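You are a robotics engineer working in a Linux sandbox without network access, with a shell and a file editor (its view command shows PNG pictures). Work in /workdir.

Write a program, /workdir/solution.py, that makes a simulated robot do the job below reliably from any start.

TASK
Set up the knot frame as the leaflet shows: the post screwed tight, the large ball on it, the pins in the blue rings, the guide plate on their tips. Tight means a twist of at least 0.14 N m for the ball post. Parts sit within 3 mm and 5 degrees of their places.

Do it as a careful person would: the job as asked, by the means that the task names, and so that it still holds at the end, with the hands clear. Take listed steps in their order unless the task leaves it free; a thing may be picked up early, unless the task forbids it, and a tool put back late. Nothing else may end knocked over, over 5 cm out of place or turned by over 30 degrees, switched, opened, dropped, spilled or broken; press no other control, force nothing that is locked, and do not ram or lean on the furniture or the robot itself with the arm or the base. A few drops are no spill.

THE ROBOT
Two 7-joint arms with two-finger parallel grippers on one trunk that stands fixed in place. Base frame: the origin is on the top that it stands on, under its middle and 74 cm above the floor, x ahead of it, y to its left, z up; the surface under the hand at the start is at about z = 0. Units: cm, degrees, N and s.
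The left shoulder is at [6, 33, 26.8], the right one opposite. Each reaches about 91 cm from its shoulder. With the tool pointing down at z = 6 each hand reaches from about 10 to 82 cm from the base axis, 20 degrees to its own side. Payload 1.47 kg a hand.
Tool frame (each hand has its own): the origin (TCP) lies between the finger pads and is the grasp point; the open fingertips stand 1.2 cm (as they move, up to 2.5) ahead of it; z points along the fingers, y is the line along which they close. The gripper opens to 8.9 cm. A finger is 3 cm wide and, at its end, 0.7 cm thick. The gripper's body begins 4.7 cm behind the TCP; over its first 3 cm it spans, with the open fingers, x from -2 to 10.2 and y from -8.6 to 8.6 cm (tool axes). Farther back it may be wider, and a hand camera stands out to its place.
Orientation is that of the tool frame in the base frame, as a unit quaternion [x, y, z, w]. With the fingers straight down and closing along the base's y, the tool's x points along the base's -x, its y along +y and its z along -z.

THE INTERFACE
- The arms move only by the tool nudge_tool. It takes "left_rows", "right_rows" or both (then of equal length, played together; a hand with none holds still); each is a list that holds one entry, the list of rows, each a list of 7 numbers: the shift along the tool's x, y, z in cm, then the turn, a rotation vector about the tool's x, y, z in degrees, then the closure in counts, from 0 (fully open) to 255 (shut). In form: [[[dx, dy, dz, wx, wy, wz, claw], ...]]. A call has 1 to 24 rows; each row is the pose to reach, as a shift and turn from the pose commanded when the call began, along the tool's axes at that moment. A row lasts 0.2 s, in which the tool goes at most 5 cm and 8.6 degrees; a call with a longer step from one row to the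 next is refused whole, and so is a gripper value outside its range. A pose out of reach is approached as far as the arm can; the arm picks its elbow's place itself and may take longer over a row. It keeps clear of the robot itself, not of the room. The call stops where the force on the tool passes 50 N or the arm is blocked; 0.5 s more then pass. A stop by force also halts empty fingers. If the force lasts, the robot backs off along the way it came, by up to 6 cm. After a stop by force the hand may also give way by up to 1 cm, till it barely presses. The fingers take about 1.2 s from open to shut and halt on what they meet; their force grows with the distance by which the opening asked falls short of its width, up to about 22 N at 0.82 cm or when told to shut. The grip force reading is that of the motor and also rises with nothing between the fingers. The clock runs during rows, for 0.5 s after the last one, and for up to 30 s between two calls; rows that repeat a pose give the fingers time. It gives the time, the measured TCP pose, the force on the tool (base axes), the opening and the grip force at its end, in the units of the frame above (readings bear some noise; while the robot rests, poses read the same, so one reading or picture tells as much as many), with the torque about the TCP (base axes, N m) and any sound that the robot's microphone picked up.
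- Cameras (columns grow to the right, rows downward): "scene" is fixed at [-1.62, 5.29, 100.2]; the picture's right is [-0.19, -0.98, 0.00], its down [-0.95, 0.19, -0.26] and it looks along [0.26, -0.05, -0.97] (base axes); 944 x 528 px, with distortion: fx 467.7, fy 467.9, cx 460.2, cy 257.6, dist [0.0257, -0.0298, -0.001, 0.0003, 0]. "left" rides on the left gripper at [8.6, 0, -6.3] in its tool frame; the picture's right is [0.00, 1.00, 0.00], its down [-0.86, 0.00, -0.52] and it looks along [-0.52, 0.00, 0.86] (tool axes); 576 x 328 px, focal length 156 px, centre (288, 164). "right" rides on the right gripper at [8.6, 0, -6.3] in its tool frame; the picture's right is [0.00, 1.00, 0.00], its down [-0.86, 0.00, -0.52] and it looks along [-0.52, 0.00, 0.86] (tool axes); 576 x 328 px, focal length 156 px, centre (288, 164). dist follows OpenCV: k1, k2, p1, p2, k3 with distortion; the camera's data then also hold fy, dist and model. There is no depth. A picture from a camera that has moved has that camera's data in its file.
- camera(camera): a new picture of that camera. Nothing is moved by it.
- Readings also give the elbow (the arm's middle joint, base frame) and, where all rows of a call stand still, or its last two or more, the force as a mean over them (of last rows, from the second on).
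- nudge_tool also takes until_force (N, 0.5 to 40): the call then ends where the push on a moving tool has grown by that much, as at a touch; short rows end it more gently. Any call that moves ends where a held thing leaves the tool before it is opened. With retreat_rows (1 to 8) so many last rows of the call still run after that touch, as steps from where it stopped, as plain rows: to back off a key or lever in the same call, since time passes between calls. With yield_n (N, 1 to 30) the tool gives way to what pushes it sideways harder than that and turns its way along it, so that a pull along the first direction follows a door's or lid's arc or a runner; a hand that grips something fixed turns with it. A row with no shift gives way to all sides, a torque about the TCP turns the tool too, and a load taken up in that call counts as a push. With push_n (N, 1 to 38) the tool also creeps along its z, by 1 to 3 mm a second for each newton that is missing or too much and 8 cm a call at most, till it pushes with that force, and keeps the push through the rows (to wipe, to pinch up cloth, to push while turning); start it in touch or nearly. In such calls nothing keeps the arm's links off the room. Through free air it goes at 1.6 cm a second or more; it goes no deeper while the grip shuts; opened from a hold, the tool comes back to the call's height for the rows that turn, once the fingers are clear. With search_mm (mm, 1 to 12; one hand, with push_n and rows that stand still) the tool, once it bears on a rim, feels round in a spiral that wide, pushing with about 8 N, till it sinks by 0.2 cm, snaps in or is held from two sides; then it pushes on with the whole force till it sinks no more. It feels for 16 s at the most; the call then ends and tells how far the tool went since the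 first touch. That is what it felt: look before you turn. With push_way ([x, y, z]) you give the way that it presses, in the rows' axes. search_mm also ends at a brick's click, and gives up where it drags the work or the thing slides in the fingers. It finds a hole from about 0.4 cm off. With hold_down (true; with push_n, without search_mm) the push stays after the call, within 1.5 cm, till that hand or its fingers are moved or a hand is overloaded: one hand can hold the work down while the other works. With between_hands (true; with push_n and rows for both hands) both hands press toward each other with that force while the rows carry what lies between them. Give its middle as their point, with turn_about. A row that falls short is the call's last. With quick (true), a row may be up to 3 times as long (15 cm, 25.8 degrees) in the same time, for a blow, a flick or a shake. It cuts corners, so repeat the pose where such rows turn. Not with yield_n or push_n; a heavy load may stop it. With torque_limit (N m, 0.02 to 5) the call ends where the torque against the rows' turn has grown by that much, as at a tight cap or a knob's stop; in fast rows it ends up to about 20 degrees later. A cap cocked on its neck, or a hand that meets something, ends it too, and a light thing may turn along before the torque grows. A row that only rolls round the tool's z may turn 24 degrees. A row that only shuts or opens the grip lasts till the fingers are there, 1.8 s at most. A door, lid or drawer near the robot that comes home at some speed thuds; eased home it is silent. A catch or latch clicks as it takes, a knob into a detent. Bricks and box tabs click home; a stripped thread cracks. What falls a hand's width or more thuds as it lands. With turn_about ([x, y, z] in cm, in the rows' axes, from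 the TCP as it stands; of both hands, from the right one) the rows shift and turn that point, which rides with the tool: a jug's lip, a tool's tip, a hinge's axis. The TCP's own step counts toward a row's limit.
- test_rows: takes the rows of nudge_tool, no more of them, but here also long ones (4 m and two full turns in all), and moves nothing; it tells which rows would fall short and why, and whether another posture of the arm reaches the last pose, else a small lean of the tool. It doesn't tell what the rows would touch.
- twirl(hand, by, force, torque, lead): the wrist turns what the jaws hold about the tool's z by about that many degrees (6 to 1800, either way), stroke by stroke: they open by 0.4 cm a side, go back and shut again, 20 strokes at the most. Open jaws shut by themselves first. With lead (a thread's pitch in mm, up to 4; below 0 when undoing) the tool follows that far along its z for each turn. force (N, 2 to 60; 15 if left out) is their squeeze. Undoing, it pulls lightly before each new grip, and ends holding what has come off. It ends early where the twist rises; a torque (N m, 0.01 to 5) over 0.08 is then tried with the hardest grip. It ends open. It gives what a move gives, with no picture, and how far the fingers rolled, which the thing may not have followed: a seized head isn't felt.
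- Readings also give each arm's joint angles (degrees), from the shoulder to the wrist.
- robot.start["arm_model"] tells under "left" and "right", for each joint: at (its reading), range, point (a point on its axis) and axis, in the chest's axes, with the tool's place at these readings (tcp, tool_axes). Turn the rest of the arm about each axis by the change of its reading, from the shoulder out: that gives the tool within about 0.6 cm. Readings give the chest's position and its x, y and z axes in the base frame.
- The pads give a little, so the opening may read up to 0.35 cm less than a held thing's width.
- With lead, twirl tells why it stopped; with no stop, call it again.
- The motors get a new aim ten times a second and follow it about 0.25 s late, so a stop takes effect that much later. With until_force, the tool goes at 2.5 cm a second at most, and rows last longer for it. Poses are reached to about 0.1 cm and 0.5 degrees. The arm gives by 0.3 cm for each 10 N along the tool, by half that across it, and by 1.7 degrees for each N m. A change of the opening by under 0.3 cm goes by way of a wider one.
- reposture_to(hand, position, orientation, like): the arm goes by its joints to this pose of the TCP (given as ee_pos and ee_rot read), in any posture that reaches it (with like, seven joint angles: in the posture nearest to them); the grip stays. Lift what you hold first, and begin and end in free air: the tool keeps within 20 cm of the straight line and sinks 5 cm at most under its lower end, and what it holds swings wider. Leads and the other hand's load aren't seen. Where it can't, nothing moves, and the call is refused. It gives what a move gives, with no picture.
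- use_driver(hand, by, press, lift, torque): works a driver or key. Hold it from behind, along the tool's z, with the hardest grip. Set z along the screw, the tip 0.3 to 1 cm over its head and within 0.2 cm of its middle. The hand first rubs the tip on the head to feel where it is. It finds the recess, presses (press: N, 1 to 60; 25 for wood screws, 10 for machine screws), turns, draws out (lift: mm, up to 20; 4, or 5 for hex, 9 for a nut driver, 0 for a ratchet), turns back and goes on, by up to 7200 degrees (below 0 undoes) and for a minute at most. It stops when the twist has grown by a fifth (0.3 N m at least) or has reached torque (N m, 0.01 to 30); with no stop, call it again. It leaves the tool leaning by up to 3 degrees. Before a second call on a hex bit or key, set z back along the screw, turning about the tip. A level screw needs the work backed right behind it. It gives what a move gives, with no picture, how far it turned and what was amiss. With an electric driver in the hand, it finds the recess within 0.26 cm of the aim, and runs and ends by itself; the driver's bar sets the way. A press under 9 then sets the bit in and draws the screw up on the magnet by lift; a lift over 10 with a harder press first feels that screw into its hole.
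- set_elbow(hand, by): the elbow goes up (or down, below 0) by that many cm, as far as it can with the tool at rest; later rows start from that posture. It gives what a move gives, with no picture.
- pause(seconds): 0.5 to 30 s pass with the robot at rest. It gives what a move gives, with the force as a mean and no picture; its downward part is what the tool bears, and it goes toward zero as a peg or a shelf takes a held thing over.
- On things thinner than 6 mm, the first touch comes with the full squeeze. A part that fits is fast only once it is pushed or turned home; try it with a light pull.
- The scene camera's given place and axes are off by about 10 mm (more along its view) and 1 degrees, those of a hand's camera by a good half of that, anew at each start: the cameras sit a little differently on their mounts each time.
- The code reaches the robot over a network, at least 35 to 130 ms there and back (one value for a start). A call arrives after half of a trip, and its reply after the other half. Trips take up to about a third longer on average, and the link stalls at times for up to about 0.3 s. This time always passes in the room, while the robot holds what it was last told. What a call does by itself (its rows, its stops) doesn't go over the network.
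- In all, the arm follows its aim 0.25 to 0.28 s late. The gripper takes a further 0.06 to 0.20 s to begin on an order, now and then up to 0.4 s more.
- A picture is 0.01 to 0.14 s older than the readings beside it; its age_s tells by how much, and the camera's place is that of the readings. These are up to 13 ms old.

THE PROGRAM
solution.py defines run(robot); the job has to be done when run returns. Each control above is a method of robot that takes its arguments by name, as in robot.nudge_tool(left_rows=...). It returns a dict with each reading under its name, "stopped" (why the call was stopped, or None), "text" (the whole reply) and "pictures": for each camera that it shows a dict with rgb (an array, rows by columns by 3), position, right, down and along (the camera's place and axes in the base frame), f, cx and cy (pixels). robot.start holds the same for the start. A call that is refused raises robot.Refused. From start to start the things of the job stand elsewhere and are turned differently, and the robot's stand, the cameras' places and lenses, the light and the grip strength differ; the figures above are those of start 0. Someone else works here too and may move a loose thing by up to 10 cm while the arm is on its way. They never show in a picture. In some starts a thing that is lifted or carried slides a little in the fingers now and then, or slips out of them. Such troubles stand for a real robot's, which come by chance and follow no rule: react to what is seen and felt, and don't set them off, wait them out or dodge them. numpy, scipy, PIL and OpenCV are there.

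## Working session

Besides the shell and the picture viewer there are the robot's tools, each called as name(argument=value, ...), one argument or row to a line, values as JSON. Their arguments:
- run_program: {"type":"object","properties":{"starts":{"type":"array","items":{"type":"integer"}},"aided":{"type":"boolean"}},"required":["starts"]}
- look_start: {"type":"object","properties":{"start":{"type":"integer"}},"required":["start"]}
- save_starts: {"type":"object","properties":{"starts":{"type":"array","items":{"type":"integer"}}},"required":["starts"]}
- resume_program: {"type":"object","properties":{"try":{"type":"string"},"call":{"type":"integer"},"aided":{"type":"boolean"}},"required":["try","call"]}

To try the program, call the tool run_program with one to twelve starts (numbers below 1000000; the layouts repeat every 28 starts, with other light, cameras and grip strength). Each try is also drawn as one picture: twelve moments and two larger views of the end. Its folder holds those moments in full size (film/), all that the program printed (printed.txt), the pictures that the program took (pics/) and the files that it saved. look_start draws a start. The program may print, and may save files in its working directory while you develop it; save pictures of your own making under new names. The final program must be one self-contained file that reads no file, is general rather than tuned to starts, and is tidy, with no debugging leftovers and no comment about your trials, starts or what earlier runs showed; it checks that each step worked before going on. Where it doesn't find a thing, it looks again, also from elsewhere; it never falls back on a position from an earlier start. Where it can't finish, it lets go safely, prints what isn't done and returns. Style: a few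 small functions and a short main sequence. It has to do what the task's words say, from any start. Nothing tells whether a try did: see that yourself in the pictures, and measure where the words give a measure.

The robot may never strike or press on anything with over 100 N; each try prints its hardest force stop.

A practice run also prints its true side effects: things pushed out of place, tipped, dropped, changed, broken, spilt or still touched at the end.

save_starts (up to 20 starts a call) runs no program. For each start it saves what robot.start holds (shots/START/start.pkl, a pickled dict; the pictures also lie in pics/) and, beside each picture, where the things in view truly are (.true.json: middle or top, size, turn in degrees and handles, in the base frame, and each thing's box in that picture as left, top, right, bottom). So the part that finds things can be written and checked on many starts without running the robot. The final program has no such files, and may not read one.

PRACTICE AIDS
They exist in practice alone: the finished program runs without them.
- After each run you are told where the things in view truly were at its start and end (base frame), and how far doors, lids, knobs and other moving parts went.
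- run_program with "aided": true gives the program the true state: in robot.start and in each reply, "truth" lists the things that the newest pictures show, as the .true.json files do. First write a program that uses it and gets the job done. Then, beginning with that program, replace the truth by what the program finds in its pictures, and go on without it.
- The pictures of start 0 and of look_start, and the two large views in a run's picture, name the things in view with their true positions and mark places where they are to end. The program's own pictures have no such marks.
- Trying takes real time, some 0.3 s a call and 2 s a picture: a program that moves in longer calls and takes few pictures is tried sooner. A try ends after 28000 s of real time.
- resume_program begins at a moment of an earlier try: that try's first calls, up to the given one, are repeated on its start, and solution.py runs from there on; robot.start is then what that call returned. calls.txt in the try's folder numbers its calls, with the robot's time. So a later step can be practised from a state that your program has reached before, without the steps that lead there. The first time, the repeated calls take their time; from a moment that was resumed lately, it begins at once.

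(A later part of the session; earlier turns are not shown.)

```bash
cd /workdir && cat src/f_job.py
```

```text
# ---------------------------------------------------------------- handling

def approach(bench, hand, thing, grasp, gap):
    """Comes down in stages and looks at each, since the thing may have been moved meanwhile."""
    relative = inverse(thing.at) @ grasp
    travel(bench, hand, backed(grasp, 10))
    hand.open_to(gap)
    for distance in (10, 4.5, 0):
        goal = backed(thing.at @ relative, distance)
        hand.feel(goal)
        if apart(hand.tool, goal) > 0.4:
            thing.lost = True
            raise Trouble(f'something is in the way to the {thing.kind.name}')
        if not confirm(bench, thing, [hand.look()]):
            raise Trouble(f'the {thing.kind.name} does not lie as it did')
    if apart(hand.tool, thing.at @ relative) > 0.12:
        hand.feel(thing.at @ relative)


def pick(bench, thing, goals):
    """Takes the thing with a grip that suits one of the goals; gives the hand and that goal, if there is such a grip."""
    obstacles = bench.obstacles()
    ways, refused = transfers(bench.hands, thing, goals, bench.obstacles(thing), bench.tried), []
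    for hand, grasp, gap, goal in sorted(ways, key=lambda way: way[0] is not ways[0][0]):
        if any(hand is other and grasp is at for other, at in refused):
            continue
        take_turn(bench, hand)
        way, end = route(hand, backed(grasp, 10), obstacles), goal @ inverse(thing.at) @ grasp
        if not (way and hand.reaches([*way, grasp])):
            refused.append((hand, grasp))
        elif hand.reaches([*way, grasp, raised(grasp, 10), raised(end, 10), end]):
            bench.tried.append((hand, grasp))
            approach(bench, hand, thing, grasp, gap)
            hand.grasp(thing)
            return hand, goal


def look_at_grip(bench, hand):
    """Sees how far the held part has slid or swung in the fingers. A pin is left to the touch."""
    thing, views, others = hand.held, [hand.look()], bench.known(hand.held)
    at = slid(thing.kind, thing.at, np.outer(span(0, 2, 0.2), -Z), views, others)
    slack = np.diag([0.04, 0.04, 0.4, 0, 0, 0])
    slack[3:, 3] = 1.5 * hand.tool[:3, 1]
    score, at = fitted(thing.kind, at, slack, views, others)
    if score > SEEN and thing.kind is not PIN:
        thing.at, hand.grip = at, inverse(hand.tool) @ at


def ease_in(hand, goal, depth):
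    """Feels the held part down to the goal. Where it bears on the rim, it is tried again at the likeliest other spot."""
    target = goal @ inverse(hand.grip)
    offsets = grid(span(-0.7, 0.7, 0.04), span(-0.7, 0.7, 0.04), [0])
    odds, held_in = 1 / (0.012 + length(offsets) ** 2) ** 2, False
    for _ in range(30):
        down = raised(hand.aim, (target - hand.aim)[2, 3] - 0.15)
        touched, miss = hand.feel(down, force=6, step=0.15), (hand.tool - target)[:3, 3]
        if not touched or held_in or depth <= 0 or miss[2] < max(depth - 0.8, 0.45):
            return
        odds *= 1 - 0.85 * np.exp(-(length((offsets - miss)[:, :2]) / 0.1) ** 2)
        held_in = hand.feel(raised(hand.aim, 0.5), raised(pose(offsets[odds.argmax()]) @ target, miss[2] + 0.5), force=5, step=0.25)
    raise Trouble(f'the {hand.held.kind.name} does not go in')


def deliver(bench, hand, goal, depth):
    """Carries the held part to the goal and lets it go there."""
    if hand.feel(raised(hand.aim, 2), force=10):
        raise Trouble(f'the {hand.held.kind.name} is caught')
    for _ in range(2):
        look_at_grip(bench, hand)
        travel(bench, hand, raised(goal, depth + 2.5) @ inverse(hand.grip))
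    ease_in(hand, goal, depth)
    let_go(hand)


def let_go(hand):
    hand.open_to(min(OPEN, hand.gap + 1.1))
    hand.play(hand.path([backed(hand.aim, 5)]))


def put(bench, thing, places, rim=0.0, early=0.0):
    """Moves a part to one of these places, unless no grip allows it.

    The part can catch as high as rim over its place, and is let go as high as early over it.
    """
    goals = [goal for at in places for goal in spun(thing.kind, raised(at, early))]
    way = goals and pick(bench, thing, goals)
    if way:
        deliver(bench, *way, rim - early)
        thing.at = raised(way[1], -early * (thing.kind is PIN))
    return bool(way)


def clearings(bench, thing, lean):
    """Poses for a part, at this lean, where the table has the most room."""
    kind, taken = thing.kind, cKDTree(bench.obstacles(thing)[:, :2])
    spots = grid(span(16, 36, 1), span(-22, 22, 1), [0])
    spots = spots[length(abs(spots) - (6, 33, 0)) > 25]
    spot = spots[np.argmax(taken.query(spots[:, :2])[0] - 0.15 * length(spots - bench.base.at[:3, 3]))]
    poses = (on_table(kind, upright(spot, yaw) @ lean) for yaw in range(0, 360, 20))
    return [at for at in poses if taken.query(apply(at, kind.skin[::3])[:, :2])[0].min() > 1]


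def shove(bench, thing):
    """Pushes a part out of a spot where the fingers cannot get round it, if there is a way to."""
    obstacles = bench.obstacles()
    for hand, start, end in shoves(bench.hands, thing, bench.obstacles(thing))[:12]:
        take_turn(bench, hand)
        hand.open_to(0)
        way = route(hand, backed(start, 4), obstacles)
        if way and hand.reaches([*way, start, end]):
            hand.move(*way)
            if not hand.feel(start):
                hand.feel(end, force=6)
            let_go(hand)
            return True
    return False


def bring(bench, thing, places, rim=0.0, early=0.0):
    """Moves a part to one of these places or, where no grip allows that, to where it is easier to take."""
    if put(bench, thing, places, rim, early):
        return True
    leans = [pose()] * (thing.kind is not PIN) + [pose(turn=(0, 90, 0)), pose(turn=turn_of(thing.at))]
    thing.lost = ((thing.kind is PIN and thing.at[2, 2] < 0.9 and put(bench, thing, bench.vacant(bench.slots()), 1.8, 0.5))
                  or any(put(bench, thing, clearings(bench, thing, lean), early=early) for early in (0.3, 1.5) for lean in leans)
                  or shove(bench, thing))
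    return thing.lost


def free_hands(bench):
    """Sets down what a hand still holds, and takes the fingers away."""
    for hand in bench.hands:
        if hand.held:
            thing = hand.held
            goals = clearings(bench, thing, pose(turn=turn_of(thing.at)))
            goal = min(goals, key=lambda at: awkwardness(hand, at @ inverse(hand.grip)))
            deliver(bench, hand, goal, 0)
            thing.lost = True
        elif not hand.parked:
            let_go(hand)


# ---------------------------------------------------------------- the steps

def seat_block(bench):
    for part in bench.known(*bench.fixtures, bench.block):
        if (abs(apply(inverse(bench.base.at), part.skin)[:, :2]) < 4.5).all(1).any():
            return bring(bench, part, [])
    return bring(bench, bench.block, bench.seats(BLOCK), STUD_TOP - BASE_TOP)


def screw_post(bench):
    seat = bench.seats(POST)[0]
    if apart(bench.post.at, seat) > 0.9 or tilt(bench.post.at[:3, 2]) > 20:
        return bring(bench, bench.post, [seat], STUD_TOP - BLOCK_TOP, 0.5)
    place = raised(seat, 2.4)[:3, 3]
    hand = hand_for(bench, place)
    approach(bench, hand, bench.post, tool_at(place, heading(hand.shoulder - place)), 3.6)
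    bench.tight = any(hand.twirl() for _ in range(3))
    let_go(hand)
    return bench.tight


def seat_ball(bench):
    return bring(bench, bench.ball, bench.seats(BALL))


def seat_pin(bench):
    pins = sorted((pin for pin in bench.pins if not bench.seated(pin)), key=lambda pin: (pin.at[2, 2] > 0.999, apart(pin.at, bench.base.at)))
    corners = sorted(bench.vacant(bench.seats(PIN)), key=lambda at: at[0, 3])
    return any(bring(bench, pin, corners[:1] if pin.at[2, 2] > 0.9 else corners, BLOCK_TOP - BASE_TOP, 1.2) for pin in pins)


def seat_plate(bench):
    return bring(bench, bench.plate, bench.seats(PLATE), 1.5)


def open_steps(bench):
    """The leaflet's steps that are not done yet, in its order."""
    steps = [('the pin block in its nest', seat_block, bench.seated(bench.block)),
             ('the post screwed tight', screw_post, bench.seated(bench.post) and bench.tight),
             ('the large ball on the post', seat_ball, bench.seated(bench.ball)),
             ('the pins in the blue rings', seat_pin, all(map(bench.seated, bench.pins))),
             ('the guide plate on their tips', seat_plate, bench.seated(bench.plate))]
    return {name: step for name, step, done in steps if not done}


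def next_step(bench):
    """Looks at the work and does the first step that is open; tells whether there was one."""
    take_stock(bench)
    for name, step in open_steps(bench).items():
        if not step(bench):
            raise Trouble(f'there is no way to get {name}')
        return True
    return False


def run(robot):
    bench, troubles = Bench(robot), []

    def attempt(action, *args):
        try:
            return action(bench, *args)
        except (Trouble, robot.Refused) as trouble:
            print('Trouble:', trouble)
            troubles.append(str(trouble))

    for _ in range(50):
        more = attempt(next_step)
        if more is None:
            attempt(free_hands)
        if more is False or max(map(troubles.count, troubles), default=0) > 5:
            break
    for hand in bench.hands:
        attempt(park, hand)
    for name in open_steps(bench):
        print('Not done:', name)
```

```bash
cd /workdir && cat src/c1_see.py
```

```text
# ---------------------------------------------------------------- pictures

# Colours as (warmth, greenness), measured against the grey of the table.
HUES = {'grey': [(0, 0)], 'slate': [(-0.27, -0.02)], 'green': [(-0.31, 0.4), (-0.2, 0.2)],
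        'wood': [(0.27, 0.02), (0.43, 0.05)], 'brown': [(0.63, -0.02), (0.48, -0.05)],
        'brass': [(1.15, 0.33), (0.75, 0.22), (0.4, 0.18)], 'paint': [(0.5, -0.2), (0.1, -0.14), (-0.3, -0.2)],
        'other': [(0.03, 0.38), (-0.9, -0.05), (1.5, -0.15), (0.9, -0.45)]}
CELL = 0.35
XS, YS = np.arange(-2, 60, CELL), np.arange(-45, 45, CELL)


def colours(rgb, table):
    """Warmth, greenness and lightness of each pixel, against those of the pixels marked as table."""
    red, green, blue = np.moveaxis(np.log(cv2.GaussianBlur(rgb, (0, 0), 0.6) + 8), 2, 0)
    colour = np.dstack([red - blue, green - (red + blue) / 2, (red + green + blue) / 3])
    return colour - np.median(colour[table], 0)


def tone_maps(colour):
    """For each tone, how much every pixel has of it."""
    warm, greenish, light = np.moveaxis(colour, 2, 0).copy()
    off = np.array([np.min([(warm - a) ** 2 + 4 * (greenish - b) ** 2 for a, b in hues], 0) for hues in HUES.values()])
    share = np.exp((off.min(0) - off) / 0.015)
    tones = dict(zip(HUES, share / share.sum(0)))
    tones['painted wood'] = tones['wood'] + tones['brown'] + tones['paint']
    tones['paper'] = np.clip(-warm / 0.06, -2, 2.5)
    tones['anything'] = np.maximum(1 - tones['grey'], np.clip((-0.6 - light) / 0.3, 0, 1))
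    return tones


def blocked(eye, points, boxes):
    """Which points are hidden from the eye by boxes, each given as a pose and half its size."""
    frames, halves = inverse(np.array([b[0] for b in boxes])), np.array([b[1] for b in boxes])[:, None]
    start = (frames[:, :3, :3] @ eye + frames[:, :3, 3])[:, None]
    way = (points - eye - 0.25 * unit(points - eye)) @ frames[:, :3, :3].transpose(0, 2, 1) + 1e-9
    a, b = (-halves - start) / way, (halves - start) / way
    return (np.maximum(np.minimum(a, b).max(2), 0) < np.minimum(np.maximum(a, b).min(2), 1)).any(0)


def facing(kind, at, eye):
    """The pose of a round part, spun so that its x axis points to the eye."""
    if kind.form == 'box':
        return at
    local = apply(inverse(at), eye)
    return at @ upright((0, 0, 0), heading(local)) @ pose(turn=(0, tilt(unit(local)) - 90 if kind.form == 'ball' else 0, 0))


class View:
    """One picture from a hand's camera."""

    def __init__(self, hand, picture):
        self.hand, self.rgb = hand, picture['rgb'].astype(np.float32)
        self.lens = np.array([[picture['f'], 0, picture['cx']], [0, picture['f'], picture['cy']], [0, 0, 1]])
        self.tool, self.given = hand.tool, hand.tool @ hand.holder
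        self.fingers = [(self.tool @ pose(((x + x2) / 2, side * (max(y, 0) + y2) / 2, z - 5)), ((x2 - x) / 2, (y2 - max(y, 0)) / 2, 5))
                        for x, x2, y, y2, z in hand_boxes(hand.gap)[:5] for side in (1, -1)]
        height, width = self.rgb.shape[:2]
        rays = grid(np.arange(2, height, 4), np.arange(2, width, 4), [1])[:, (1, 0, 2)] @ inverse(self.lens).T @ self.given[:3, :3].T
        ground = self.eye + rays * self.eye[2] / np.maximum(-rays[:, 2:], 0.01)
        clear = ~blocked(self.eye, ground, self.fingers)
        table = clear & (abs(ground - (25, 0, 0)) < (20, 45, 1)).all(1)
        self.clear, table = (cv2.resize(mask.reshape(-1, width // 4).astype(np.float32), (width, height))
                             for mask in (clear, table if table.sum() > 200 else clear))
        self.colour = colours(self.rgb, table > 0.5)
        self.tones = tone_maps(self.colour)

    def compare(self, old, doubtful):
        """Adds the tone of what may have changed since an old view from the same place. Steel has no other."""
        warp = self.onto(0.8) @ inverse(old.onto(0.8))
        before = cv2.warpPerspective(old.colour, warp, self.rgb.shape[1::-1], borderMode=cv2.BORDER_REPLICATE)
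        before += cv2.medianBlur(np.clip((self.colour - before) * 100 + 128, 0, 255).astype(np.uint8), 31) / np.float32(100) - 1.28
        beyond = np.maximum(self.colour - cv2.dilate(before, None), cv2.erode(before, None) - self.colour)
        self.tones['change'] = np.clip(length(beyond.clip(0)) / 0.06 - 0.2, 1 - self.beside(doubtful), 1)

    @property
    def camera(self):
        return self.given @ pose(self.hand.mount[:3], self.hand.mount[3:])

    @property
    def eye(self):
        return self.camera[:3, 3]

    def pixels(self, points):
        seen = apply(inverse(self.camera), points) @ self.lens.T
        return seen[..., :2] / np.maximum(seen[..., 2:], 1e-3)

    def beside(self, things):
        """The part of the picture that shows neither the fingers nor these things."""
        mask = np.ones_like(self.clear)
        for thing in things:
            cv2.fillConvexPoly(mask, cv2.convexHull(self.pixels(thing.skin).clip(-9999, 9999).round().astype(np.int32)), 0)
        return self.clear * cv2.erode(mask, np.ones((3, 3)))

    def onto(self, z):
        """The map from the level grid of cells at this height into the picture."""
        return self.lens @ inverse(self.camera)[:3] @ [[0, CELL, XS[0]], [CELL, 0, YS[0]], [0, 0, z], [0, 0, 1]]

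    def layer(self, image, z):
        """The image laid onto that grid."""
        warp = self.onto(z)
        ahead = np.add.outer(warp[2, 1] * np.arange(len(XS)), warp[2, 0] * np.arange(len(YS))) + warp[2, 2] > 2
        return ahead * cv2.warpPerspective(image, warp, ahead.shape[::-1], flags=cv2.WARP_INVERSE_MAP | cv2.INTER_LINEAR)

    def sees(self, points, things):
        pixels = self.pixels(points)
        seen = ((pixels > 4) & (pixels < np.array(self.rgb.shape[1::-1]) - 5)).all(1)
        seen[seen] = ~blocked(self.eye, points[seen], self.fingers + [(thing.at, thing.kind.half) for thing in things])
        return seen

    def values(self, image, points, things):
        """The image's values at these points; not a number where they are hidden."""
        values = cv2.remap(image, self.pixels(points)[None].astype(np.float32), None, cv2.INTER_LINEAR)[0]
        values[~self.sees(points, things)] = np.nan
        return values

    def outline(self, kind, at, others, inner=False):
        """The visible edge samples: points, pixels, the way outward in the picture, and pixels outward per cm."""
        eye, at = self.eye, facing(kind, at, self.eye)
        points, along, first, second = np.moveaxis(kind.edges @ at[:3, :3].T, 1, 0)
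        points = points + at[:3, 3]
        sight = unit(eye - points)
        a, b = (first * sight).sum(1), (second * sight).sum(1)
        keep = (a * b < 0) | (inner & (np.minimum(a, b) > 0.2))
        keep[keep] = self.sees(points[keep], others)
        points, pixels = points[keep], self.pixels(points[keep])
        across = unit(self.pixels(points + 0.01 * along[keep]) - pixels)[:, ::-1] * (1, -1)
        outward = ((self.pixels(points + 0.01 * (first + second)[keep]) - pixels) * across).sum(1, keepdims=True)
        across, local = np.where(outward < 0, -across, across), apply(inverse(self.camera), points)
        slopes = np.c_[across, -(across * local[:, :2]).sum(1) / local[:, 2]] * self.lens[0, 0] / local[:, 2:]
        return points, pixels, across, slopes @ self.camera[:3, :3].T


def profiles(image, pixels, across, steps):
    """The image's values at these steps (in pixels) across each edge sample."""
    places = (pixels[:, None] + across[:, None] * np.asarray(steps)[..., None]).astype(np.float32)
    return cv2.remap(image, places, None, cv2.INTER_LINEAR, borderMode=cv2.BORDER_REPLICATE)


def ridges(view, pixels, across, widths):
    """Whether a grey bar of these widths stands out from what lies on both its sides."""
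    steps = np.outer(widths, -np.linspace(0, 1, 7))
    steps[:, (0, -1)] += (1.5, -1.5)
    colour = profiles(view.colour, pixels, across, steps)
    inside, change = colour[:, 1:-1] - colour[:, :1], colour[:, -1:] - colour[:, :1]
    blend = np.clip((inside * change).sum(2) / (length(change) ** 2 + 1e-6), 0, 1)
    greyish = length(colour[:, 1:-1, :2]) < 0.22
    new = profiles(view.tones['change'], pixels, across, steps[:, 1:-1]).max(1) if 'change' in view.tones else 1
    return new * np.clip((greyish * length(inside - blend[..., None] * change)).max(1) / 0.07 - 0.4, 0, 1)


def evidence(kind, at, views, others):
    """For each visible sample of the outline: near 1 if the part's tone ends there, near 0 if not."""
    out = []
    for view in views:
        _, pixels, across, slopes = view.outline(kind, at, others)
        if len(pixels) and kind is PIN:
            out.extend(ridges(view, pixels, across, 0.8 * length(slopes)))
        elif len(pixels):
            steps = np.outer(np.maximum(1.6, 0.25 * length(slopes)), (-1, 1))
            out.extend(np.clip(profiles(view.tones[kind.tone], pixels, across, steps) @ (1, -1), -1, 1))
    return out


def match(kind, at, views, others=()):
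    samples = evidence(kind, at, views, others)
    return np.sum(samples) / (len(samples) + 3)


def edge_offsets(view, kind, at, others, window, fine):
    """How far outward the picture's edges lie from the model's: points, pixels per cm, offsets, weights."""
    points, pixels, across, slopes = view.outline(kind, at, others, inner=fine)
    if not len(points):
        return points, slopes, np.zeros(0), np.zeros(0)
    steps = np.arange(-2.5 * window - 0.5, 2.5 * window + 0.6, 0.5)
    values = profiles(view.rgb if fine else view.tones[kind.tone], pixels, across, steps)
    rise, steps = values[:, 2:] - values[:, :-2], steps[1:-1]
    strength = (length(rise) / 25) ** 3 if fine else (np.maximum(-rise, 0) / 0.2) ** 2
    strength = strength * np.exp(-0.5 * (steps / window) ** 2)
    total = strength.sum(1) + 1e-9
    return points, slopes, strength @ steps / total, total / (total + 2)


def levers(points, slopes, origin):
    return np.c_[slopes, np.radians(np.cross(points - origin, slopes))]


COARSE = [(5, False), (4, False), (3, False), (2, False), (1.5, False)]
FINE = [(1.2, True), (1.0, True), (0.8, True), (0.8, True), (0.8, True)]
MOUNT_SLACK = np.array([0.7, 0.7, 1.0, 0.7, 0.7, 0.7])


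def adjust(loose, views, others=(), passes=COARSE + FINE, hands=()):
    """Moves things, and the cameras on the given hands, till the models' edges lie on those in the pictures.

    loose maps each thing to its slack, a 6 x 6 matrix whose columns are likely shifts and turns.
    """
    unknowns = [*loose, *hands]
    starts = {thing: thing.at for thing in loose}
    values = np.array([np.zeros(6) for _ in loose] + [hand.mount / MOUNT_SLACK for hand in hands])
    for window, fine in passes:
        normal, right = np.eye(values.size), -values.ravel()
        for (thing, slack), view in product(loose.items(), views):
            points, slopes, offsets, weights = edge_offsets(view, thing.kind, thing.at, [t for t in others if t is not thing], window, fine)
            rows = np.zeros((len(points), *values.shape))
            rows[:, unknowns.index(thing)] = levers(points, slopes, thing.at[:3, 3]) @ slack
            if view.hand in hands:
                rows[:, unknowns.index(view.hand)] = -levers(points, slopes, view.eye) @ np.kron(np.eye(2), view.camera[:3, :3]) * MOUNT_SLACK
            rows = rows.reshape(len(points), values.size)
            weights = weights / (1 + (offsets / (0.6 * window)) ** 2) / window ** 2
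            normal += rows.T * weights @ rows
            right += rows.T * weights @ offsets
        values += np.linalg.solve(normal, right).reshape(values.shape)
        for (thing, slack), value in zip(loose.items(), values):
            thing.at = shifted(starts[thing], slack @ value)
        for hand, value in zip(hands, values[len(loose):]):
            hand.mount = value * MOUNT_SLACK


FLAT = np.diag([1, 1, 0, 0, 0, 10.0])
FREE = np.diag([1, 1, 1, 15, 15, 15.0])


def slid(kind, at, steps, views, others):
    """The pose that matches best after one of these steps."""
    return max((pose(step) @ at for step in steps), key=lambda to: match(kind, to, views, others) - 0.01 * apart(at, to))


def fitted(kind, at, slack, views, others=()):
    """The match and the pose of the best fit near the given pose."""
    trial = Thing(kind, at)
    adjust({trial: slack}, views, others, (COARSE if kind is not PIN else [(2, True), (1.5, True)]) + FINE)
    if kind is PIN and slack.any():
        trial.at = slid(kind, trial.at, np.outer(span(-3, 3, 0.25), trial.at[:3, 2]), views, others)
        adjust({trial: slack}, views, others, FINE)
    return match(kind, trial.at, views, others), trial.at


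def resting(kind, at, views, others):
    """The best fit near a guess that does not lie inside other things; flat on the table wins if it is about as good."""
    score, at = fitted(kind, at, FREE / 2, views, others)
    at = at if kind is BALL else facing(kind, at, at[:3, 3] + Z)
    up = max(np.vstack([at[:3, :3].T, -at[:3, :3].T]), key=lambda axis: axis[2])
    level = on_table(kind, shifted(at, np.r_[0, 0, 0, unit(np.cross(up, Z)) * tilt(up)]))
    fits = (score - 0.06, at), fitted(kind, level, FLAT, views, others)
    return max(((score - 3 * sunk(kind, at, others), at) for score, at in fits), key=lambda fit: fit[0])


# ---------------------------------------------------------------- finding things

def volume(views, tone, zs, ignored=()):
    """For the cells over the table: the share of the views that see this tone there."""
    found = seen = 0
    for view in views:
        mask = view.beside(ignored)
        found = found + np.dstack([view.layer(view.tones[tone] * mask, z) for z in zs])
        seen = seen + np.dstack([view.layer(mask, z) for z in zs])
    return found / np.maximum(seen, 2)


def turns(kind, leans):
    for lean in leans:
        whole = 180 if lean % 90 == 0 else 360
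        step = whole if kind.form != 'box' and lean == 0 else min(15, 25 / max(kind.half))
        yield from (upright((0, 0, 0), yaw) @ pose(turn=(0, lean, 0)) for yaw in np.arange(0, whole, step))


def guesses(kind, leans, views, top, ignored=(), count=6):
    """Poses at which the kind fills cells of its tone and leaves those beside it empty, the best first."""
    if kind.tone not in views[0].tones:
        return []
    zs = np.arange(0.3, top, CELL)
    cells, corner = volume(views, kind.tone, zs, ignored), np.array([XS[0], YS[0], zs[0]])
    random = np.random.default_rng(0)
    seeds = random.permutation(np.argwhere(cells > 0.55 * cells.max()))[:3000]
    cells = np.pad(cells, 64)
    inside = random.permutation(kind.skin)[:40] * np.maximum(1 - 0.4 / np.array(kind.half), 0)
    found = []
    for turn in turns(kind, leans):
        skin, body = apply(turn, kind.skin), apply(turn, inside)
        hull = cv2.convexHull(skin[:, :2].astype(np.float32))[:, 0]
        edge = np.vstack([np.linspace(a, b, int(length(b - a) * 2) + 1, endpoint=False) + 0.6 * unit(b - a)[::-1] * (1, -1)
                          for a, b in zip(hull, np.roll(hull, -1, 0))])
        beside = np.c_[edge, skin[cKDTree(skin[:, :2]).query(edge, 4)[1], 2].mean(1)]
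        anchor = body[length(body).argmin()]
        places = corner + seeds * CELL - anchor

        def filled(points):
            offsets = np.round((points - anchor) / CELL).astype(int) + 64
            return cells.ravel()[(seeds @ cells.strides)[:, None] // 4 + offsets @ cells.strides // 4].mean(1)

        scores = filled(body) - filled(random.permutation(beside)[:40]) - 0.04 * abs(places[:, 2] + skin[:, 2].min())
        found += [(scores[i], pose(places[i]) @ turn) for i in np.argsort(-scores)[:40]]
    best = []
    for _, at in sorted(found, key=lambda f: -f[0]):
        near = [other for other in best if apart(at, other) < 3]
        if len(near) < 3 and all(differ(kind, at, other) > 1.0 for other in near):
            best.append(at)
        if len(best) == count:
            break
    return best


def topness(kind, at, view, others):
    """Above 0 if this end of the part looks like its top: painted rings, no dark bore, a shoulder below the tip."""
    def seen(image, points):
        return view.values(image, apply(facing(kind, at, view.eye), points), others)

    square = unit(view.eye - apply(at, kind.half * Z)) @ at[:3, 2]
    if kind is BLOCK:
        return max(square - 0.2, 0) * np.nansum(seen(view.tones['paint'], marks(0.62, 1.25, RINGS)[:, 0]) - 0.08) / 50
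    if kind is POST:
        bore, face = (seen(view.colour, circle(radius, 1.6))[:, 2].mean() for radius in (0.25, 0.6))
        return max(square - 0.2, 0) * (0.27 + bore - face)
    light = seen(view.colour, grid([0], span(-0.3, 0.3, 0.1), np.arange(3.3, 5.15, 0.1)))[:, 2].reshape(-1, 19).mean(0)
    size = length(np.subtract(*view.pixels(apply(at, np.outer((4.75, 3.75), Z)))))
    return size ** 2 / 50 * (abs(2 * light[3:-3] - light[:-6] - light[6:]).max() - 0.06)


def right_way_up(kind, at, views, others, doubt):
    """The pose, turned end for end if the pictures speak for that by more than doubt."""
    over = at @ pose(turn=(0, 180, 0))
    if kind in (BALL, PLATE) or (kind is PIN and abs(at[2, 2]) > 0.999):
        return at if at[2, 2] > 0 else over
    signs = [np.nansum([topness(kind, end, view, others) for view in views]) + 0.01 * end[2, 2] for end in (at, over)]
    return over if signs[1] > signs[0] + doubt else at


def sunk(kind, at, things):
    """How deep a part's surface would lie in the table or in other things, on average."""
    points = apply(at, kind.skin)
    depths = [(thing.kind.half - abs(apply(inverse(thing.at), points))).min(1) for thing in things if thing.kind.form == 'box']
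    return np.max([-points[:, 2], *depths], 0).clip(0).mean()


def differ(kind, a, b):
    """How far a part's surface at one pose lies from that at another, at most."""
    return cKDTree(apply(a, kind.skin)).query(apply(b, kind.skin[::5]))[0].max()


def find_leaflet(views):
    """The leaflet's pose, from the line where its cool white meets the table."""
    paper = volume(views, 'paper', np.array([0.2]))[..., 0]
    feet, best = grid(span(31, 56, 0.4), span(-20, 20, 1.5), [0]), (-np.inf, None)
    for yaw in span(-20, 20, 2):
        across = apply(upright((0, 0, 0), yaw), grid((-1, 1), span(-21, 21, 1.5), [0]))
        cells = ((feet[:, None, :2] + across[:, :2] - (XS[0], YS[0])) / CELL).astype(np.float32)
        before, beyond = np.split(cv2.remap(paper, cells[..., 1], cells[..., 0], cv2.INTER_LINEAR), 2, 1)
        scores = np.clip(beyond - before, -1, 1).mean(1)
        best = max(best, (scores.max(), upright(feet[scores.argmax()], yaw)), key=lambda b: b[0])
    return best[0], best[1] @ pose(turn=(0, -63.2, 0)) @ pose((14.85, 0, 0))


def find_clutter(views, things):
    """Points on whatever else lies on the table: the cells that hardly any view sees through."""
    zs = np.arange(0.3, 6, CELL)
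    solid = np.minimum.accumulate(volume(views, 'anything', zs, things) > 0.8, 2)
    solid &= binary_opening(solid[..., 0], np.ones((2, 2)))[..., None]
    points = grid(XS, YS, zs)[(solid & ~binary_erosion(solid)).ravel()]
    known = np.vstack([robot_body(), *(thing.skin for thing in things)])
    return points[cKDTree(known[:, :2]).query(points[:, :2])[0] > 0.5]
```

```bash
cd /workdir && cat src/e_bench.py src/z_debug.py; cat show.sh off.py logs.py ed.py
```

```text
# ---------------------------------------------------------------- the bench

class Bench:
    """The hands, and what they have seen of the table."""

    def __init__(self, robot):
        self.hands = [Hand(robot, 'left'), Hand(robot, 'right')]
        self.fixtures = self.base, self.rack, self.leaflet = Thing(BASE), Thing(RACK), Thing(LEAFLET)
        self.block, self.post, self.ball, self.plate = Thing(BLOCK), Thing(POST), Thing(BALL), Thing(PLATE)
        self.pins = [Thing(PIN) for _ in SLOTS]
        self.parts = [self.block, self.post, self.ball, self.plate, *self.pins]
        self.clutter = robot_body()
        self.tried = []                 # the grasps tried so far
        self.album = []                 # earlier views, each set with the poses that the parts had then
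        self.tight = False

    def known(self, *without):
        return [thing for thing in (*self.fixtures, *self.parts) if not thing.lost and thing not in without]

    def obstacles(self, *without):
        return np.vstack([self.clutter, *(thing.skin for thing in self.known(*without))])

    def keep(self, views):
        self.album = [*self.album[:2], (views, {part: part.at for part in self.parts})]

    def seats(self, kind):
        """Where the leaflet shows parts of this kind."""
        if kind is PIN:
            return self.holes()[:4]
        on = self.block if kind is PLATE else self.base
        return [standing(kind, on.at, z={BLOCK: BASE_TOP, POST: BLOCK_TOP, BALL: 6.7, PLATE: 11.2}[kind])]

    def holes(self):
        return [standing(PIN, self.block.at, *ring, BASE_TOP) for ring in RINGS]

    def slots(self):
        return [standing(PIN, self.rack.at, x, 0, PIN_FLOOR) for x in SLOTS]

    def vacant(self, places):
        return [at for at in places if all(pin.lost or apart(pin.at, at) > 1 for pin in self.pins)]

    def seated(self, part):
        if part.lost or (part is not self.block and not self.seated(self.block)):
            return False
        return (part is self.ball or tilt(part.at[:3, 2]) < 5) and any(apart(part.at, at) < 0.3 for at in self.seats(part.kind))


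def park(bench, hand):
    if not hand.parked:
        if hand.tool[2, 3] < 30:
            travel(bench, hand, hand.mirrored(30, 22, 34, 150))
        hand.move(hand.mirrored(40, 38, 35, 170), hand.mirrored(27, 69, 35, 200))
        hand.parked = True


def take_turn(bench, hand):
    """Makes this hand the one that works; the other waits far to its side."""
    park(bench, bench.hands[hand is bench.hands[0]])
    if hand.parked:
        hand.move(hand.mirrored(40, 38, 35, 170), hand.mirrored(30, 18, 32, 150))


def hand_for(bench, place):
    """Brings in the hand that works best at this place."""
    hand = min(bench.hands, key=lambda h: awkwardness(h, tool_at(place, heading(h.shoulder - place))) + h.parked)
    take_turn(bench, hand)
    return hand


def travel(bench, hand, goal):
    way = route(hand, goal, bench.obstacles(hand.held))
    if not way:
        raise Trouble('there is no free way for the hand')
    hand.move(*way)


# ---------------------------------------------------------------- looking

SEEN, FOUND = 0.2, 0.5                  # the match that confirms a thing's place, and the match that finds it
OVERVIEW = [(34, 20, 32, 20), (26, 26, 32, 160), (20, 9, 30, 215)]
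LEANS = {BALL: (0,), POST: (0, 45, 90), BLOCK: (0, 30, 60, 90), PLATE: (0, 25, 50, 75), PIN: (90, 83, 76, 68, 58, 45, 30, 15, 0)}


def orbit(bench, hand, place):
    """Views from three sides, with the tool at this place or as near to it as there is room."""
    views, obstacles = [], bench.obstacles()
    inward = unit((26, 0, 0) - place * (1, 1, 0))
    for roll in sorted((70, 180, 290), reverse=bool(hand.roll(hand.tool) > 180)):
        for shift, rise in ((0, 0), (0, 4), (4, 4), (8, 8), (14, 12)):
            spot = place + shift * inward + rise * Z
            goal = tool_at(spot, heading(spot - hand.shoulder) + roll) @ pose((2, 0, 0))
            if awkwardness(hand, goal) < 4 and clearance(goal, OPEN, obstacles) > 1.8 and hand.reaches(way := route(hand, goal, obstacles)):
                hand.move(*way)
                hand.open_to(OPEN)
                views.append(hand.look())
                break
    if not views:
        raise Trouble('there is no room to look')
    return views


def retake(bench, thing, earlier, then):
    """Takes earlier views again, and marks in them what has changed and where the thing was."""
    hand, views = earlier[0].hand, []
    take_turn(bench, hand)
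    for old in earlier:
        travel(bench, hand, old.tool)
        hand.open_to(OPEN)
        views.append(hand.look())
        views[-1].compare(old, [Thing(thing.kind, then[thing])])
    return views, [Thing(part.kind, at) for part, at in then.items()]


def locate(bench, thing, views, ghosts=(), leans=None):
    """Takes the best fit in these views as the thing's pose, if it is good enough. Ghosts are things that have gone."""
    kind, known, taken = thing.kind, bench.known(thing), cKDTree(bench.obstacles(thing))
    ignored = [*ghosts, *(other for other in known if other not in (bench.base, bench.block))]
    starts = guesses(kind, leans or LEANS[kind], views, 14, ignored) + [thing.at] * (thing.at is not None and not ghosts)
    fits = [resting(kind, at, views, known) for at in starts]
    fits = [(score, at) for score, at in fits if np.median(taken.query(apply(at, kind.skin[::3]))[0]) > 0.3]
    if kind is PIN:
        spots = bench.vacant(bench.slots() + bench.holes() * bench.seated(bench.block))
        fits += [(match(PIN, at, views, known) * 1.2, at) for at in spots if ghosts or apart(at, thing.at) < 1]
    score, at = max(fits, key=lambda fit: fit[0], default=(0, None))
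    if score > FOUND:
        thing.at, thing.lost = right_way_up(kind, at, views, known, 0), False
    return score > FOUND


def confirm(bench, thing, views, slack=FLAT):
    """Trims the thing's pose, or marks it as lost; tells whether it lies about as was thought."""
    thought, others = thing.at, bench.known(thing)
    score, at = fitted(thing.kind, thought, slack * (thing.kind is not PIN or thought[2, 2] < 0.999), views, others)
    thing.lost = score < SEEN or apart(at, thought) > 1.6
    if not thing.lost:
        thing.at = right_way_up(thing.kind, at, views, others, 0.1)
    return not thing.lost and thing.at[:3, 2] @ thought[:3, 2] > 0


def lookouts(bench, thing):
    """Sets of views in which to seek a thing: round where it was last, then over the whole table."""
    if thing.kind is PIN:
        yield from (retake(bench, thing, *earlier) for earlier in bench.album[::-1])
    else:
        for place in [at[:3, 3] * (1, 1, 0) for at in [thing.at] if at is not None] + list(grid((25, 12, 38), (0, 22, -22), [0])):
            yield orbit(bench, hand_for(bench, place), place + 22 * Z), ()


def search(bench, thing):
    """Finds a lost thing, and then looks at it from near by."""
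    for views, ghosts in lookouts(bench, thing):
        if locate(bench, thing, views, ghosts):
            place = np.r_[thing.at[:2, 3], thing.skin[:, 2].max() + 6]
            views, thing.lost = orbit(bench, hand_for(bench, place), place), True
            if locate(bench, thing, views):
                return
    raise Trouble(f'the {thing.kind.name} is nowhere to be seen')


def find_fixtures(bench, views):
    for fixture in bench.base, bench.rack:
        fits = [fitted(fixture.kind, on_table(fixture.kind, at), FLAT, views) for at in guesses(fixture.kind, (0,), views, 4)]
        fixture.at, fixture.lost = max(fits, key=lambda fit: fit[0])[1], False
    bench.leaflet.at, bench.leaflet.lost = find_leaflet(views)[1], False
    for pin, slot in zip(bench.pins, bench.slots()):
        pin.at, pin.lost = slot, False


def survey(bench):
    """Finds everything on the table, and how each camera sits on its hand."""
    for hand in sorted(bench.hands, key=lambda h: h.side * h.tool[1, 3]):
        if not hand.parked:
            hand.move(raised(hand.tool, max(0, 33 - hand.tool[2, 3])), hand.mirrored(40, 36, 35, 40))
    views = []
    for hand in bench.hands:
        take_turn(bench, hand)
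        hand.mount = np.zeros(6)
        for stop in OVERVIEW:
            hand.move(hand.mirrored(*stop))
            views.append(hand.look())
        if hand is bench.hands[0]:
            find_fixtures(bench, views)
        views += orbit(bench, hand, raised(bench.base.at, 11)[:3, 3])
        adjust({bench.base: FLAT}, views, bench.known(), [(8, False), (6, False)] + COARSE, {view.hand for view in views})
    find_fixtures(bench, views)
    loose = [part for part in bench.parts[:4] if locate(bench, part, views, leans=(0,))]
    adjust({thing: FLAT for thing in (bench.base, bench.rack, *loose)}, views, bench.known(), COARSE + FINE + FINE, bench.hands)
    for fixture in bench.base, bench.rack:
        if match(fixture.kind, fixture.at, views, bench.known(fixture)) < 2 * SEEN:
            bench.hands.reverse()
            raise Trouble(f'the {fixture.kind.name} is nowhere to be seen')
    for pin, slot in zip(bench.pins, bench.slots()):
        pin.at = slot
    for part in bench.parts:
        if part.lost:
            search(bench, part)
    bench.clutter = np.vstack([robot_body(), find_clutter(views, bench.known())])
    for hand in bench.hands:
        bench.keep([view for view in views if view.hand is hand][:len(OVERVIEW)])


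def take_stock(bench):
    """Looks at what is built so far, and for whatever has gone astray."""
    if not bench.album:
        return survey(bench)
    built = [part for part in bench.known(*bench.fixtures) if length((part.at - bench.base.at)[:2, 3]) < 3.5]
    if built:
        place = np.r_[bench.base.at[:2, 3], max(part.skin[:, 2].max() for part in built) + 5]
        views = orbit(bench, hand_for(bench, place), place)
        fast = [bench.block, bench.post] * bench.tight + [bench.ball] * all(map(bench.seated, bench.pins))
        for part in built:
            if not (part in fast and bench.seated(part)):
                confirm(bench, part, views, FREE / 3)
        if all(not pin.lost and pin.at[2, 2] > 0.999 for pin in bench.pins):
            bench.keep(views)
    for part in bench.parts:
        if part.lost:
            search(bench, part)


# ---- development only
import pickle, sys, time, traceback
NAMES={BLOCK:'pin block',POST:'ball post',BALL:'large core ball',PLATE:'guide plate',PIN:'frame pin'}
class D: truth=[]; seen=[]; bench=None; log=None; T0=time.time(); n=0; hook=None; base=None
def say(*a):
    t=max(h.reply['t'] for h in D.bench.hands); print(f'[{t:.0f} v{D.n}]',*a)
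def r2(v): return ' '.join(f'{x:.2f}' for x in v)
def true_of(thing):
    if thing.kind in(BASE,RACK):
        if D.base is None: return None
        return dict(centre=D.base+((-12.03,6.95,.6) if thing.kind is BASE else (-8.5,-9.1,1.1)),yaw=0 if thing.kind is BASE else -28,tilt=0)
    c=[t for t in D.seen if t['name']==NAMES.get(thing.kind)]
    return min(c,key=lambda t:length(t['centre']-thing.at[:3,3])) if c and thing.at is not None else None
def err(thing):
    t=true_of(thing)
    if t is None: return ''
    s='err '+r2(thing.at[:3,3]-t['centre'])
    if thing.kind.form=='box' and t['tilt']<5: s+=f" yaw {(heading(thing.at[:3,0])-t['yaw']+45)%90-45:.1f}"
    if thing.kind is not BALL and (t['tilt']>1 or tilt(thing.at[:3,2])>1): s+=f" tilt {tilt(thing.at[:3,2]):.1f}/{t['tilt']}"
    if thing.kind.form=='rod' and t['tilt']>10: s+=f" head {heading(thing.at[:3,2]):.0f}/{t['yaw']}"
    return s
def _wrap():
    G=globals()
    def wrap(owner,name):
        def deco(f):
            old=G[name] if owner is None else getattr(owner,name)
            new=lambda *a,**k:f(old,*a,**k)
            G.__setitem__(name,new) if owner is None else setattr(owner,name,new)
        return deco
    @wrap(Bench,'__init__')
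    def _(old,s,robot): old(s,robot); D.bench=s; D.log=open('log.pkls','wb')
    @wrap(Hand,'look')
    def _(old,s):
        r=s.robot.camera(camera=s.name); pic=r['pictures'][s.name]; v=View(s,pic)
        D.truth=r.get('truth',[]); names={t['name'] for t in D.truth}
        D.seen=[t for t in D.seen if t['name'] not in names or (t['name']=='frame pin' and D.n-t['n']<3)]+[dict(t,n=D.n) for t in D.truth]
        for t in D.truth:
            if t['name']=='small core ball' and D.base is None: D.base=np.array(t['centre'])*(1,1,0)
        p={k:x for k,x in pic.items() if k!='rgb'}; p['png']=cv2.imencode('.png',pic['rgb'])[1]; b=D.bench
        pickle.dump(dict(tag=' '.join(f.name for f in traceback.extract_stack()[-7:-2] if f.name[0] not in '_<'),hand=s.name,pic=p,truth=D.truth,tool=s.tool,gap=s.gap,t=s.reply['t'],holder=s.holder,mount=s.mount,
            belief=[(t.kind.name,t.at,t.lost) for t in(*b.fixtures,*b.parts)],clutter=b.clutter.astype(np.float16) if b.album and not hasattr(D,"cl") and not setattr(D,"cl",1) else None),D.log); D.log.flush(); D.n+=1
        return v
    @wrap(Hand,'play')
    def _(old,s,poses,**o):
        try: r=old(s,poses,**o)
        except Trouble: say('    lost at',r2(s.tool[:3,3]),'gap',s.gap,str(s.reply['stopped'])[14:70]); raise
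        if r: say('    stop',r2(s.tool[:3,3]),'aim',r2(poses[-1][:3,3]),'F',s.reply[s.name+'_ft_force'],'gap',s.gap,'' if 'as was asked' in s.reply['stopped'] else s.reply['stopped'][:140])
        elif apart(s.tool,poses[-1])>1: say('    SHORT',s.name,r2(s.tool[:3,3]),'aim',r2(poses[-1][:3,3]))
        return r
    @wrap(Hand,'reaches')
    def _(old,s,stops):
        r=old(s,stops)
        if not r and stops: y,l=yaw_and_lean(stops[-1]); say('    unreachable',s.name,len(stops),r2(stops[-1][:3,3]),round(y),l.round())
        return r
    @wrap(Hand,'twirl')
    def _(old,s):
        r=old(s); say('  twirl',r,str(s.reply['stopped'])[:200]); return r
    @wrap(None,'approach')
    def _(old,b,h,t,g,gap):
        y,l=yaw_and_lean(g); say(f"PICK {t.kind.name} at {r2(t.at[:3,3])} {h.name} yaw {y:.0f} lean {l[0]:.0f},{l[1]:.0f} open {gap:.1f} room {clearance(g,gap,b.obstacles(t)):.1f} real {time.time()-D.T0:.0f}")
        old(b,h,t,g,gap)
    @wrap(None,'ease_in')
    def _(old,h,goal,depth):
        y,l=yaw_and_lean(goal@inverse(h.grip)); say(f"  ease to {r2(goal[:3,3])} yaw {y:.0f} lean {l[0]:.0f},{l[1]:.0f}"); old(h,goal,depth); say('  ends',r2((h.held.at-goal)[:3,3]))
    @wrap(None,'fitted')
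    def _(old,*a,**k):
        r=old(*a,**k); D.score=r[0]; return r
    @wrap(None,'confirm')
    def _(old,b,t,views,*a):
        at=t.at; r=old(b,t,views,*a)
        if not(r and D.score>(.4 if t.kind is PIN else .65) and apart(at,t.at)<.15) or len(views)>1 and t.kind in(BLOCK,PLATE): say(f'  confirm{len(views)} {t.kind.name} {D.score:.2f} {"moved %.2f"%apart(at,t.at) if r else "LOST"}',err(t))
        return r
    @wrap(None,'look_at_grip')
    def _(old,b,h):
        at=h.held.at; old(b,h); tr=true_of(h.held)
        if D.score<.5 or apart(at,h.held.at)>.15 or (tr and length(h.held.at[:3,3]-tr['centre'])>.15): say(f'  grip {D.score:.2f} change',r2((h.held.at-at)[:3,3]),err(h.held))
    @wrap(None,'resting')
    def _(old,*a):
        r=old(*a); D.fits.append(round(float(r[0]),2)); return r
    @wrap(None,'locate')
    def _(old,b,t,views,*a,**k):
        D.fits=[]; t0=time.time(); r=old(b,t,views,*a,**k); (r and 'leans' in k) or say(f'  locate {t.kind.name}',r,D.fits,r2(t.at[:3,3]) if r else '',f'tilt {tilt(t.at[:3,2]):.0f}' if r else '',err(t),f'{time.time()-t0:.1f}s'); return r
    @wrap(None,'right_way_up')
    def _(old,kind,at,views,others,doubt):
        r=old(kind,at,views,others,doubt)
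        if kind in(BLOCK,POST) or (kind is PIN and abs(at[2,2])<.999):
            s=[np.nansum([topness(kind,a,v,others) for v in views]) for a in(r,r@pose(turn=(0,180,0)))]
            if (doubt and r is not at) or (s[0]-s[1]<.03 and r[2,2]<.9): say('    signs',r2(s),'FLIP'*bool(doubt and r is not at))
        return r
    @wrap(None,'shove')
    def _(old,b,t):
        say('SHOVE',t.kind.name,r2(t.at[:3,3])); r=old(b,t); say('  shoved',r); return r
    @wrap(None,'survey')
    def _(old,b):
        old(b); say('SURVEY',*[r2(h.mount)+' |' for h in b.hands])
        print('   ',*[t.kind.name[-5:]+err(t)[3:].replace(' 0.00','').replace('0.','.')+';' for t in b.known(b.leaflet) if t.kind is not PIN])
    @wrap(None,'run')
    def _(old,robot):
        np.set_printoptions(suppress=True); out=sys.stdout; sys.stdout=open('dbg.txt','w',buffering=1)
        try: G.get('scenario',old)(robot)
        except Exception: traceback.print_exc(file=sys.stdout); raise
        finally: print('real',round(time.time()-D.T0)); sys.stdout=out
_wrap()
#!/bin/sh
# show.sh NNN : condensed logs
for d in /workdir/runs/$1_start$2*; do echo "== $d"; grep -v "confirm3 .* moved 0.0\|confirm3 ball post .* moved 0.[45]\|  ends \|twirl\|^Trouble: forced\|  ease to" $d/dbg.txt | awk '/unreachable/{n++;next} n{print "   (" n " unreachable)";n=0} {print}' | sed 's/ real [0-9]*$//; s/ F \[.*\] gap/ gap/; s/ 0\.00/ 0/g; s/ -0\.00/ 0/g; s/ [0-9.]*s$//; s/ v[0-9]*\]/]/' | cut -c1-${3:-150}; done
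import numpy as np,cv2,time,types,sys
from logs import load,bgr
from sheet import sheet
np.set_printoptions(suppress=True,precision=2,linewidth=200)
exec(''.join(open(f'src/{f}.py').read() for f in('a_shapes','c1_see','c2_hand','d_plan','e_bench','f_job')))
KINDS={k.name:k for k in(BASE,RACK,LEAFLET,BLOCK,POST,BALL,PLATE,PIN)}
NAMES={BLOCK:'pin block',POST:'ball post',BALL:'large core ball',PLATE:'guide plate',PIN:'frame pin'}
def view(L,i):
    e=L[i]; m=[x['mount'] for x in L if x['hand']==e['hand']][-1]
    class H: tool,gap,holder,mount=e['tool'],e['gap'],e['holder'],m
    v=View(H,e['pic']); v.e=e; return v
def belief(e): return [Thing(KINDS[n],a,l) for n,a,l in e['belief']]
def known(e): return [t for t in belief(e) if not t.lost]
def draw(v,things,s=3,box=None,others=(),inner=True):
    im=cv2.resize(v.rgb[...,::-1].astype(np.uint8),None,fx=s,fy=s,interpolation=cv2.INTER_CUBIC)
    for t in things:
        p,px,ac,_=v.outline(t.kind,t.at,[o for o in list(things)+list(others) if o is not t],inner)
        for q in px: cv2.circle(im,tuple(np.round(((q+.5)*s-.5)*16).astype(int)),12,(0,255,0),-1,cv2.LINE_AA,4)
    if box:
        c=(v.pixels(things[0].at[:3,3])*s).astype(int); c=np.clip(c,box//2,np.array(im.shape[1::-1])-box//2); im=im[c[1]-box//2:c[1]+box//2,c[0]-box//2:c[0]+box//2]
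    cv2.putText(im,str(v.e['i']),(3,14),0,.5,(0,255,255),1)
    return im
class FakeRobot:
    class Refused(Exception): pass
def bench_at(L,i,parked=(False,False)):
    b=Bench.__new__(Bench); T=belief(L[i])
    b.fixtures=b.base,b.rack,b.leaflet=T[:3]; b.parts=T[3:]; b.block,b.post,b.ball,b.plate=T[3:7]; b.pins=T[7:]
    cl=[e['clutter'] for e in L if e.get('clutter') is not None]; b.clutter=cl[0].astype(float) if cl else robot_body(); b.tried=[]; b.surveyed=True; b.tight=False
    b.hands=[]
    for n,p in zip(('left','right'),parked):
        h=Hand.__new__(Hand); h.name=n; h.side=1 if n=='left' else -1; h.shoulder=np.array([6,33.*h.side,26.8]); h.parked=p; h.held=None; b.hands.append(h)
    return b
def replay_views(L,idx):
    H={n:types.SimpleNamespace(mount=np.zeros(6)) for n in('left','right')}
    class HH:
        def __init__(s,n): s.name=n; s.mount=np.zeros(6)
    H={n:HH(n) for n in('left','right')}; V=[]
    for i in idx:
        e=L[i]; h=H[e['hand']]; h.tool,h.gap,h.holder=e['tool'],e['gap'],e['holder']; v=View(h,e['pic']); v.e=e; V.append(v)
    return V,list(H.values())
import pickle,glob,cv2,numpy as np,os
def load(n):
    "n: run number or 'NNN_startS'"
    d=glob.glob(f'/workdir/runs/{int(n):03d}_*' if str(n).isdigit() else f'/workdir/runs/{n}')[0]
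    if os.path.exists(d+'/log.pkl'): L=pickle.load(open(d+'/log.pkl','rb'))
    else:
        L=[]; f=open(d+'/log.pkls','rb')
        while True:
            try: L.append(pickle.load(f))
            except Exception: break
    for i,e in enumerate(L):
        e['i']=i
        if 'png' in e['pic']: e['pic']['rgb']=cv2.imdecode(e['pic']['png'],1)
    return L
def bgr(e,label=None):
    im=e['pic']['rgb'][...,::-1].copy()
    cv2.putText(im,label or f"{e['i']} {e['hand']} {e['tag'][-40:]}",(3,14),0,.5,(0,255,255),1); return im
def sub(f,*pairs):
    p=f'/workdir/src/{f}.py'; s=open(p).read()
    for a,b in zip(pairs[::2],pairs[1::2]):
        assert s.count(a)==1,(s.count(a),a[:80]); s=s.replace(a,b)
    open(p,'w').write(s)
def func(f,name,new,indent=''):
    "replace a whole def"
    import re
    p=f'/workdir/src/{f}.py'; s=open(p).read()
    m=re.search(rf'^{indent}def {name}\(.*?(?=^\n*(?:{indent}\S|\S)(?<!\n\n\n\n)|\Z)'.replace('.*?','[^\n]*\n(?:(?:'+indent+'    [^\n]*)?\n)*?'),s,re.M); assert m,name
    s=s[:m.start()]+new.strip('\n')+('\n' if new.strip() else '')+s[m.end():]
    open(p,'w').write(re.sub(r'\n{4,}','\n\n\n',s))
```

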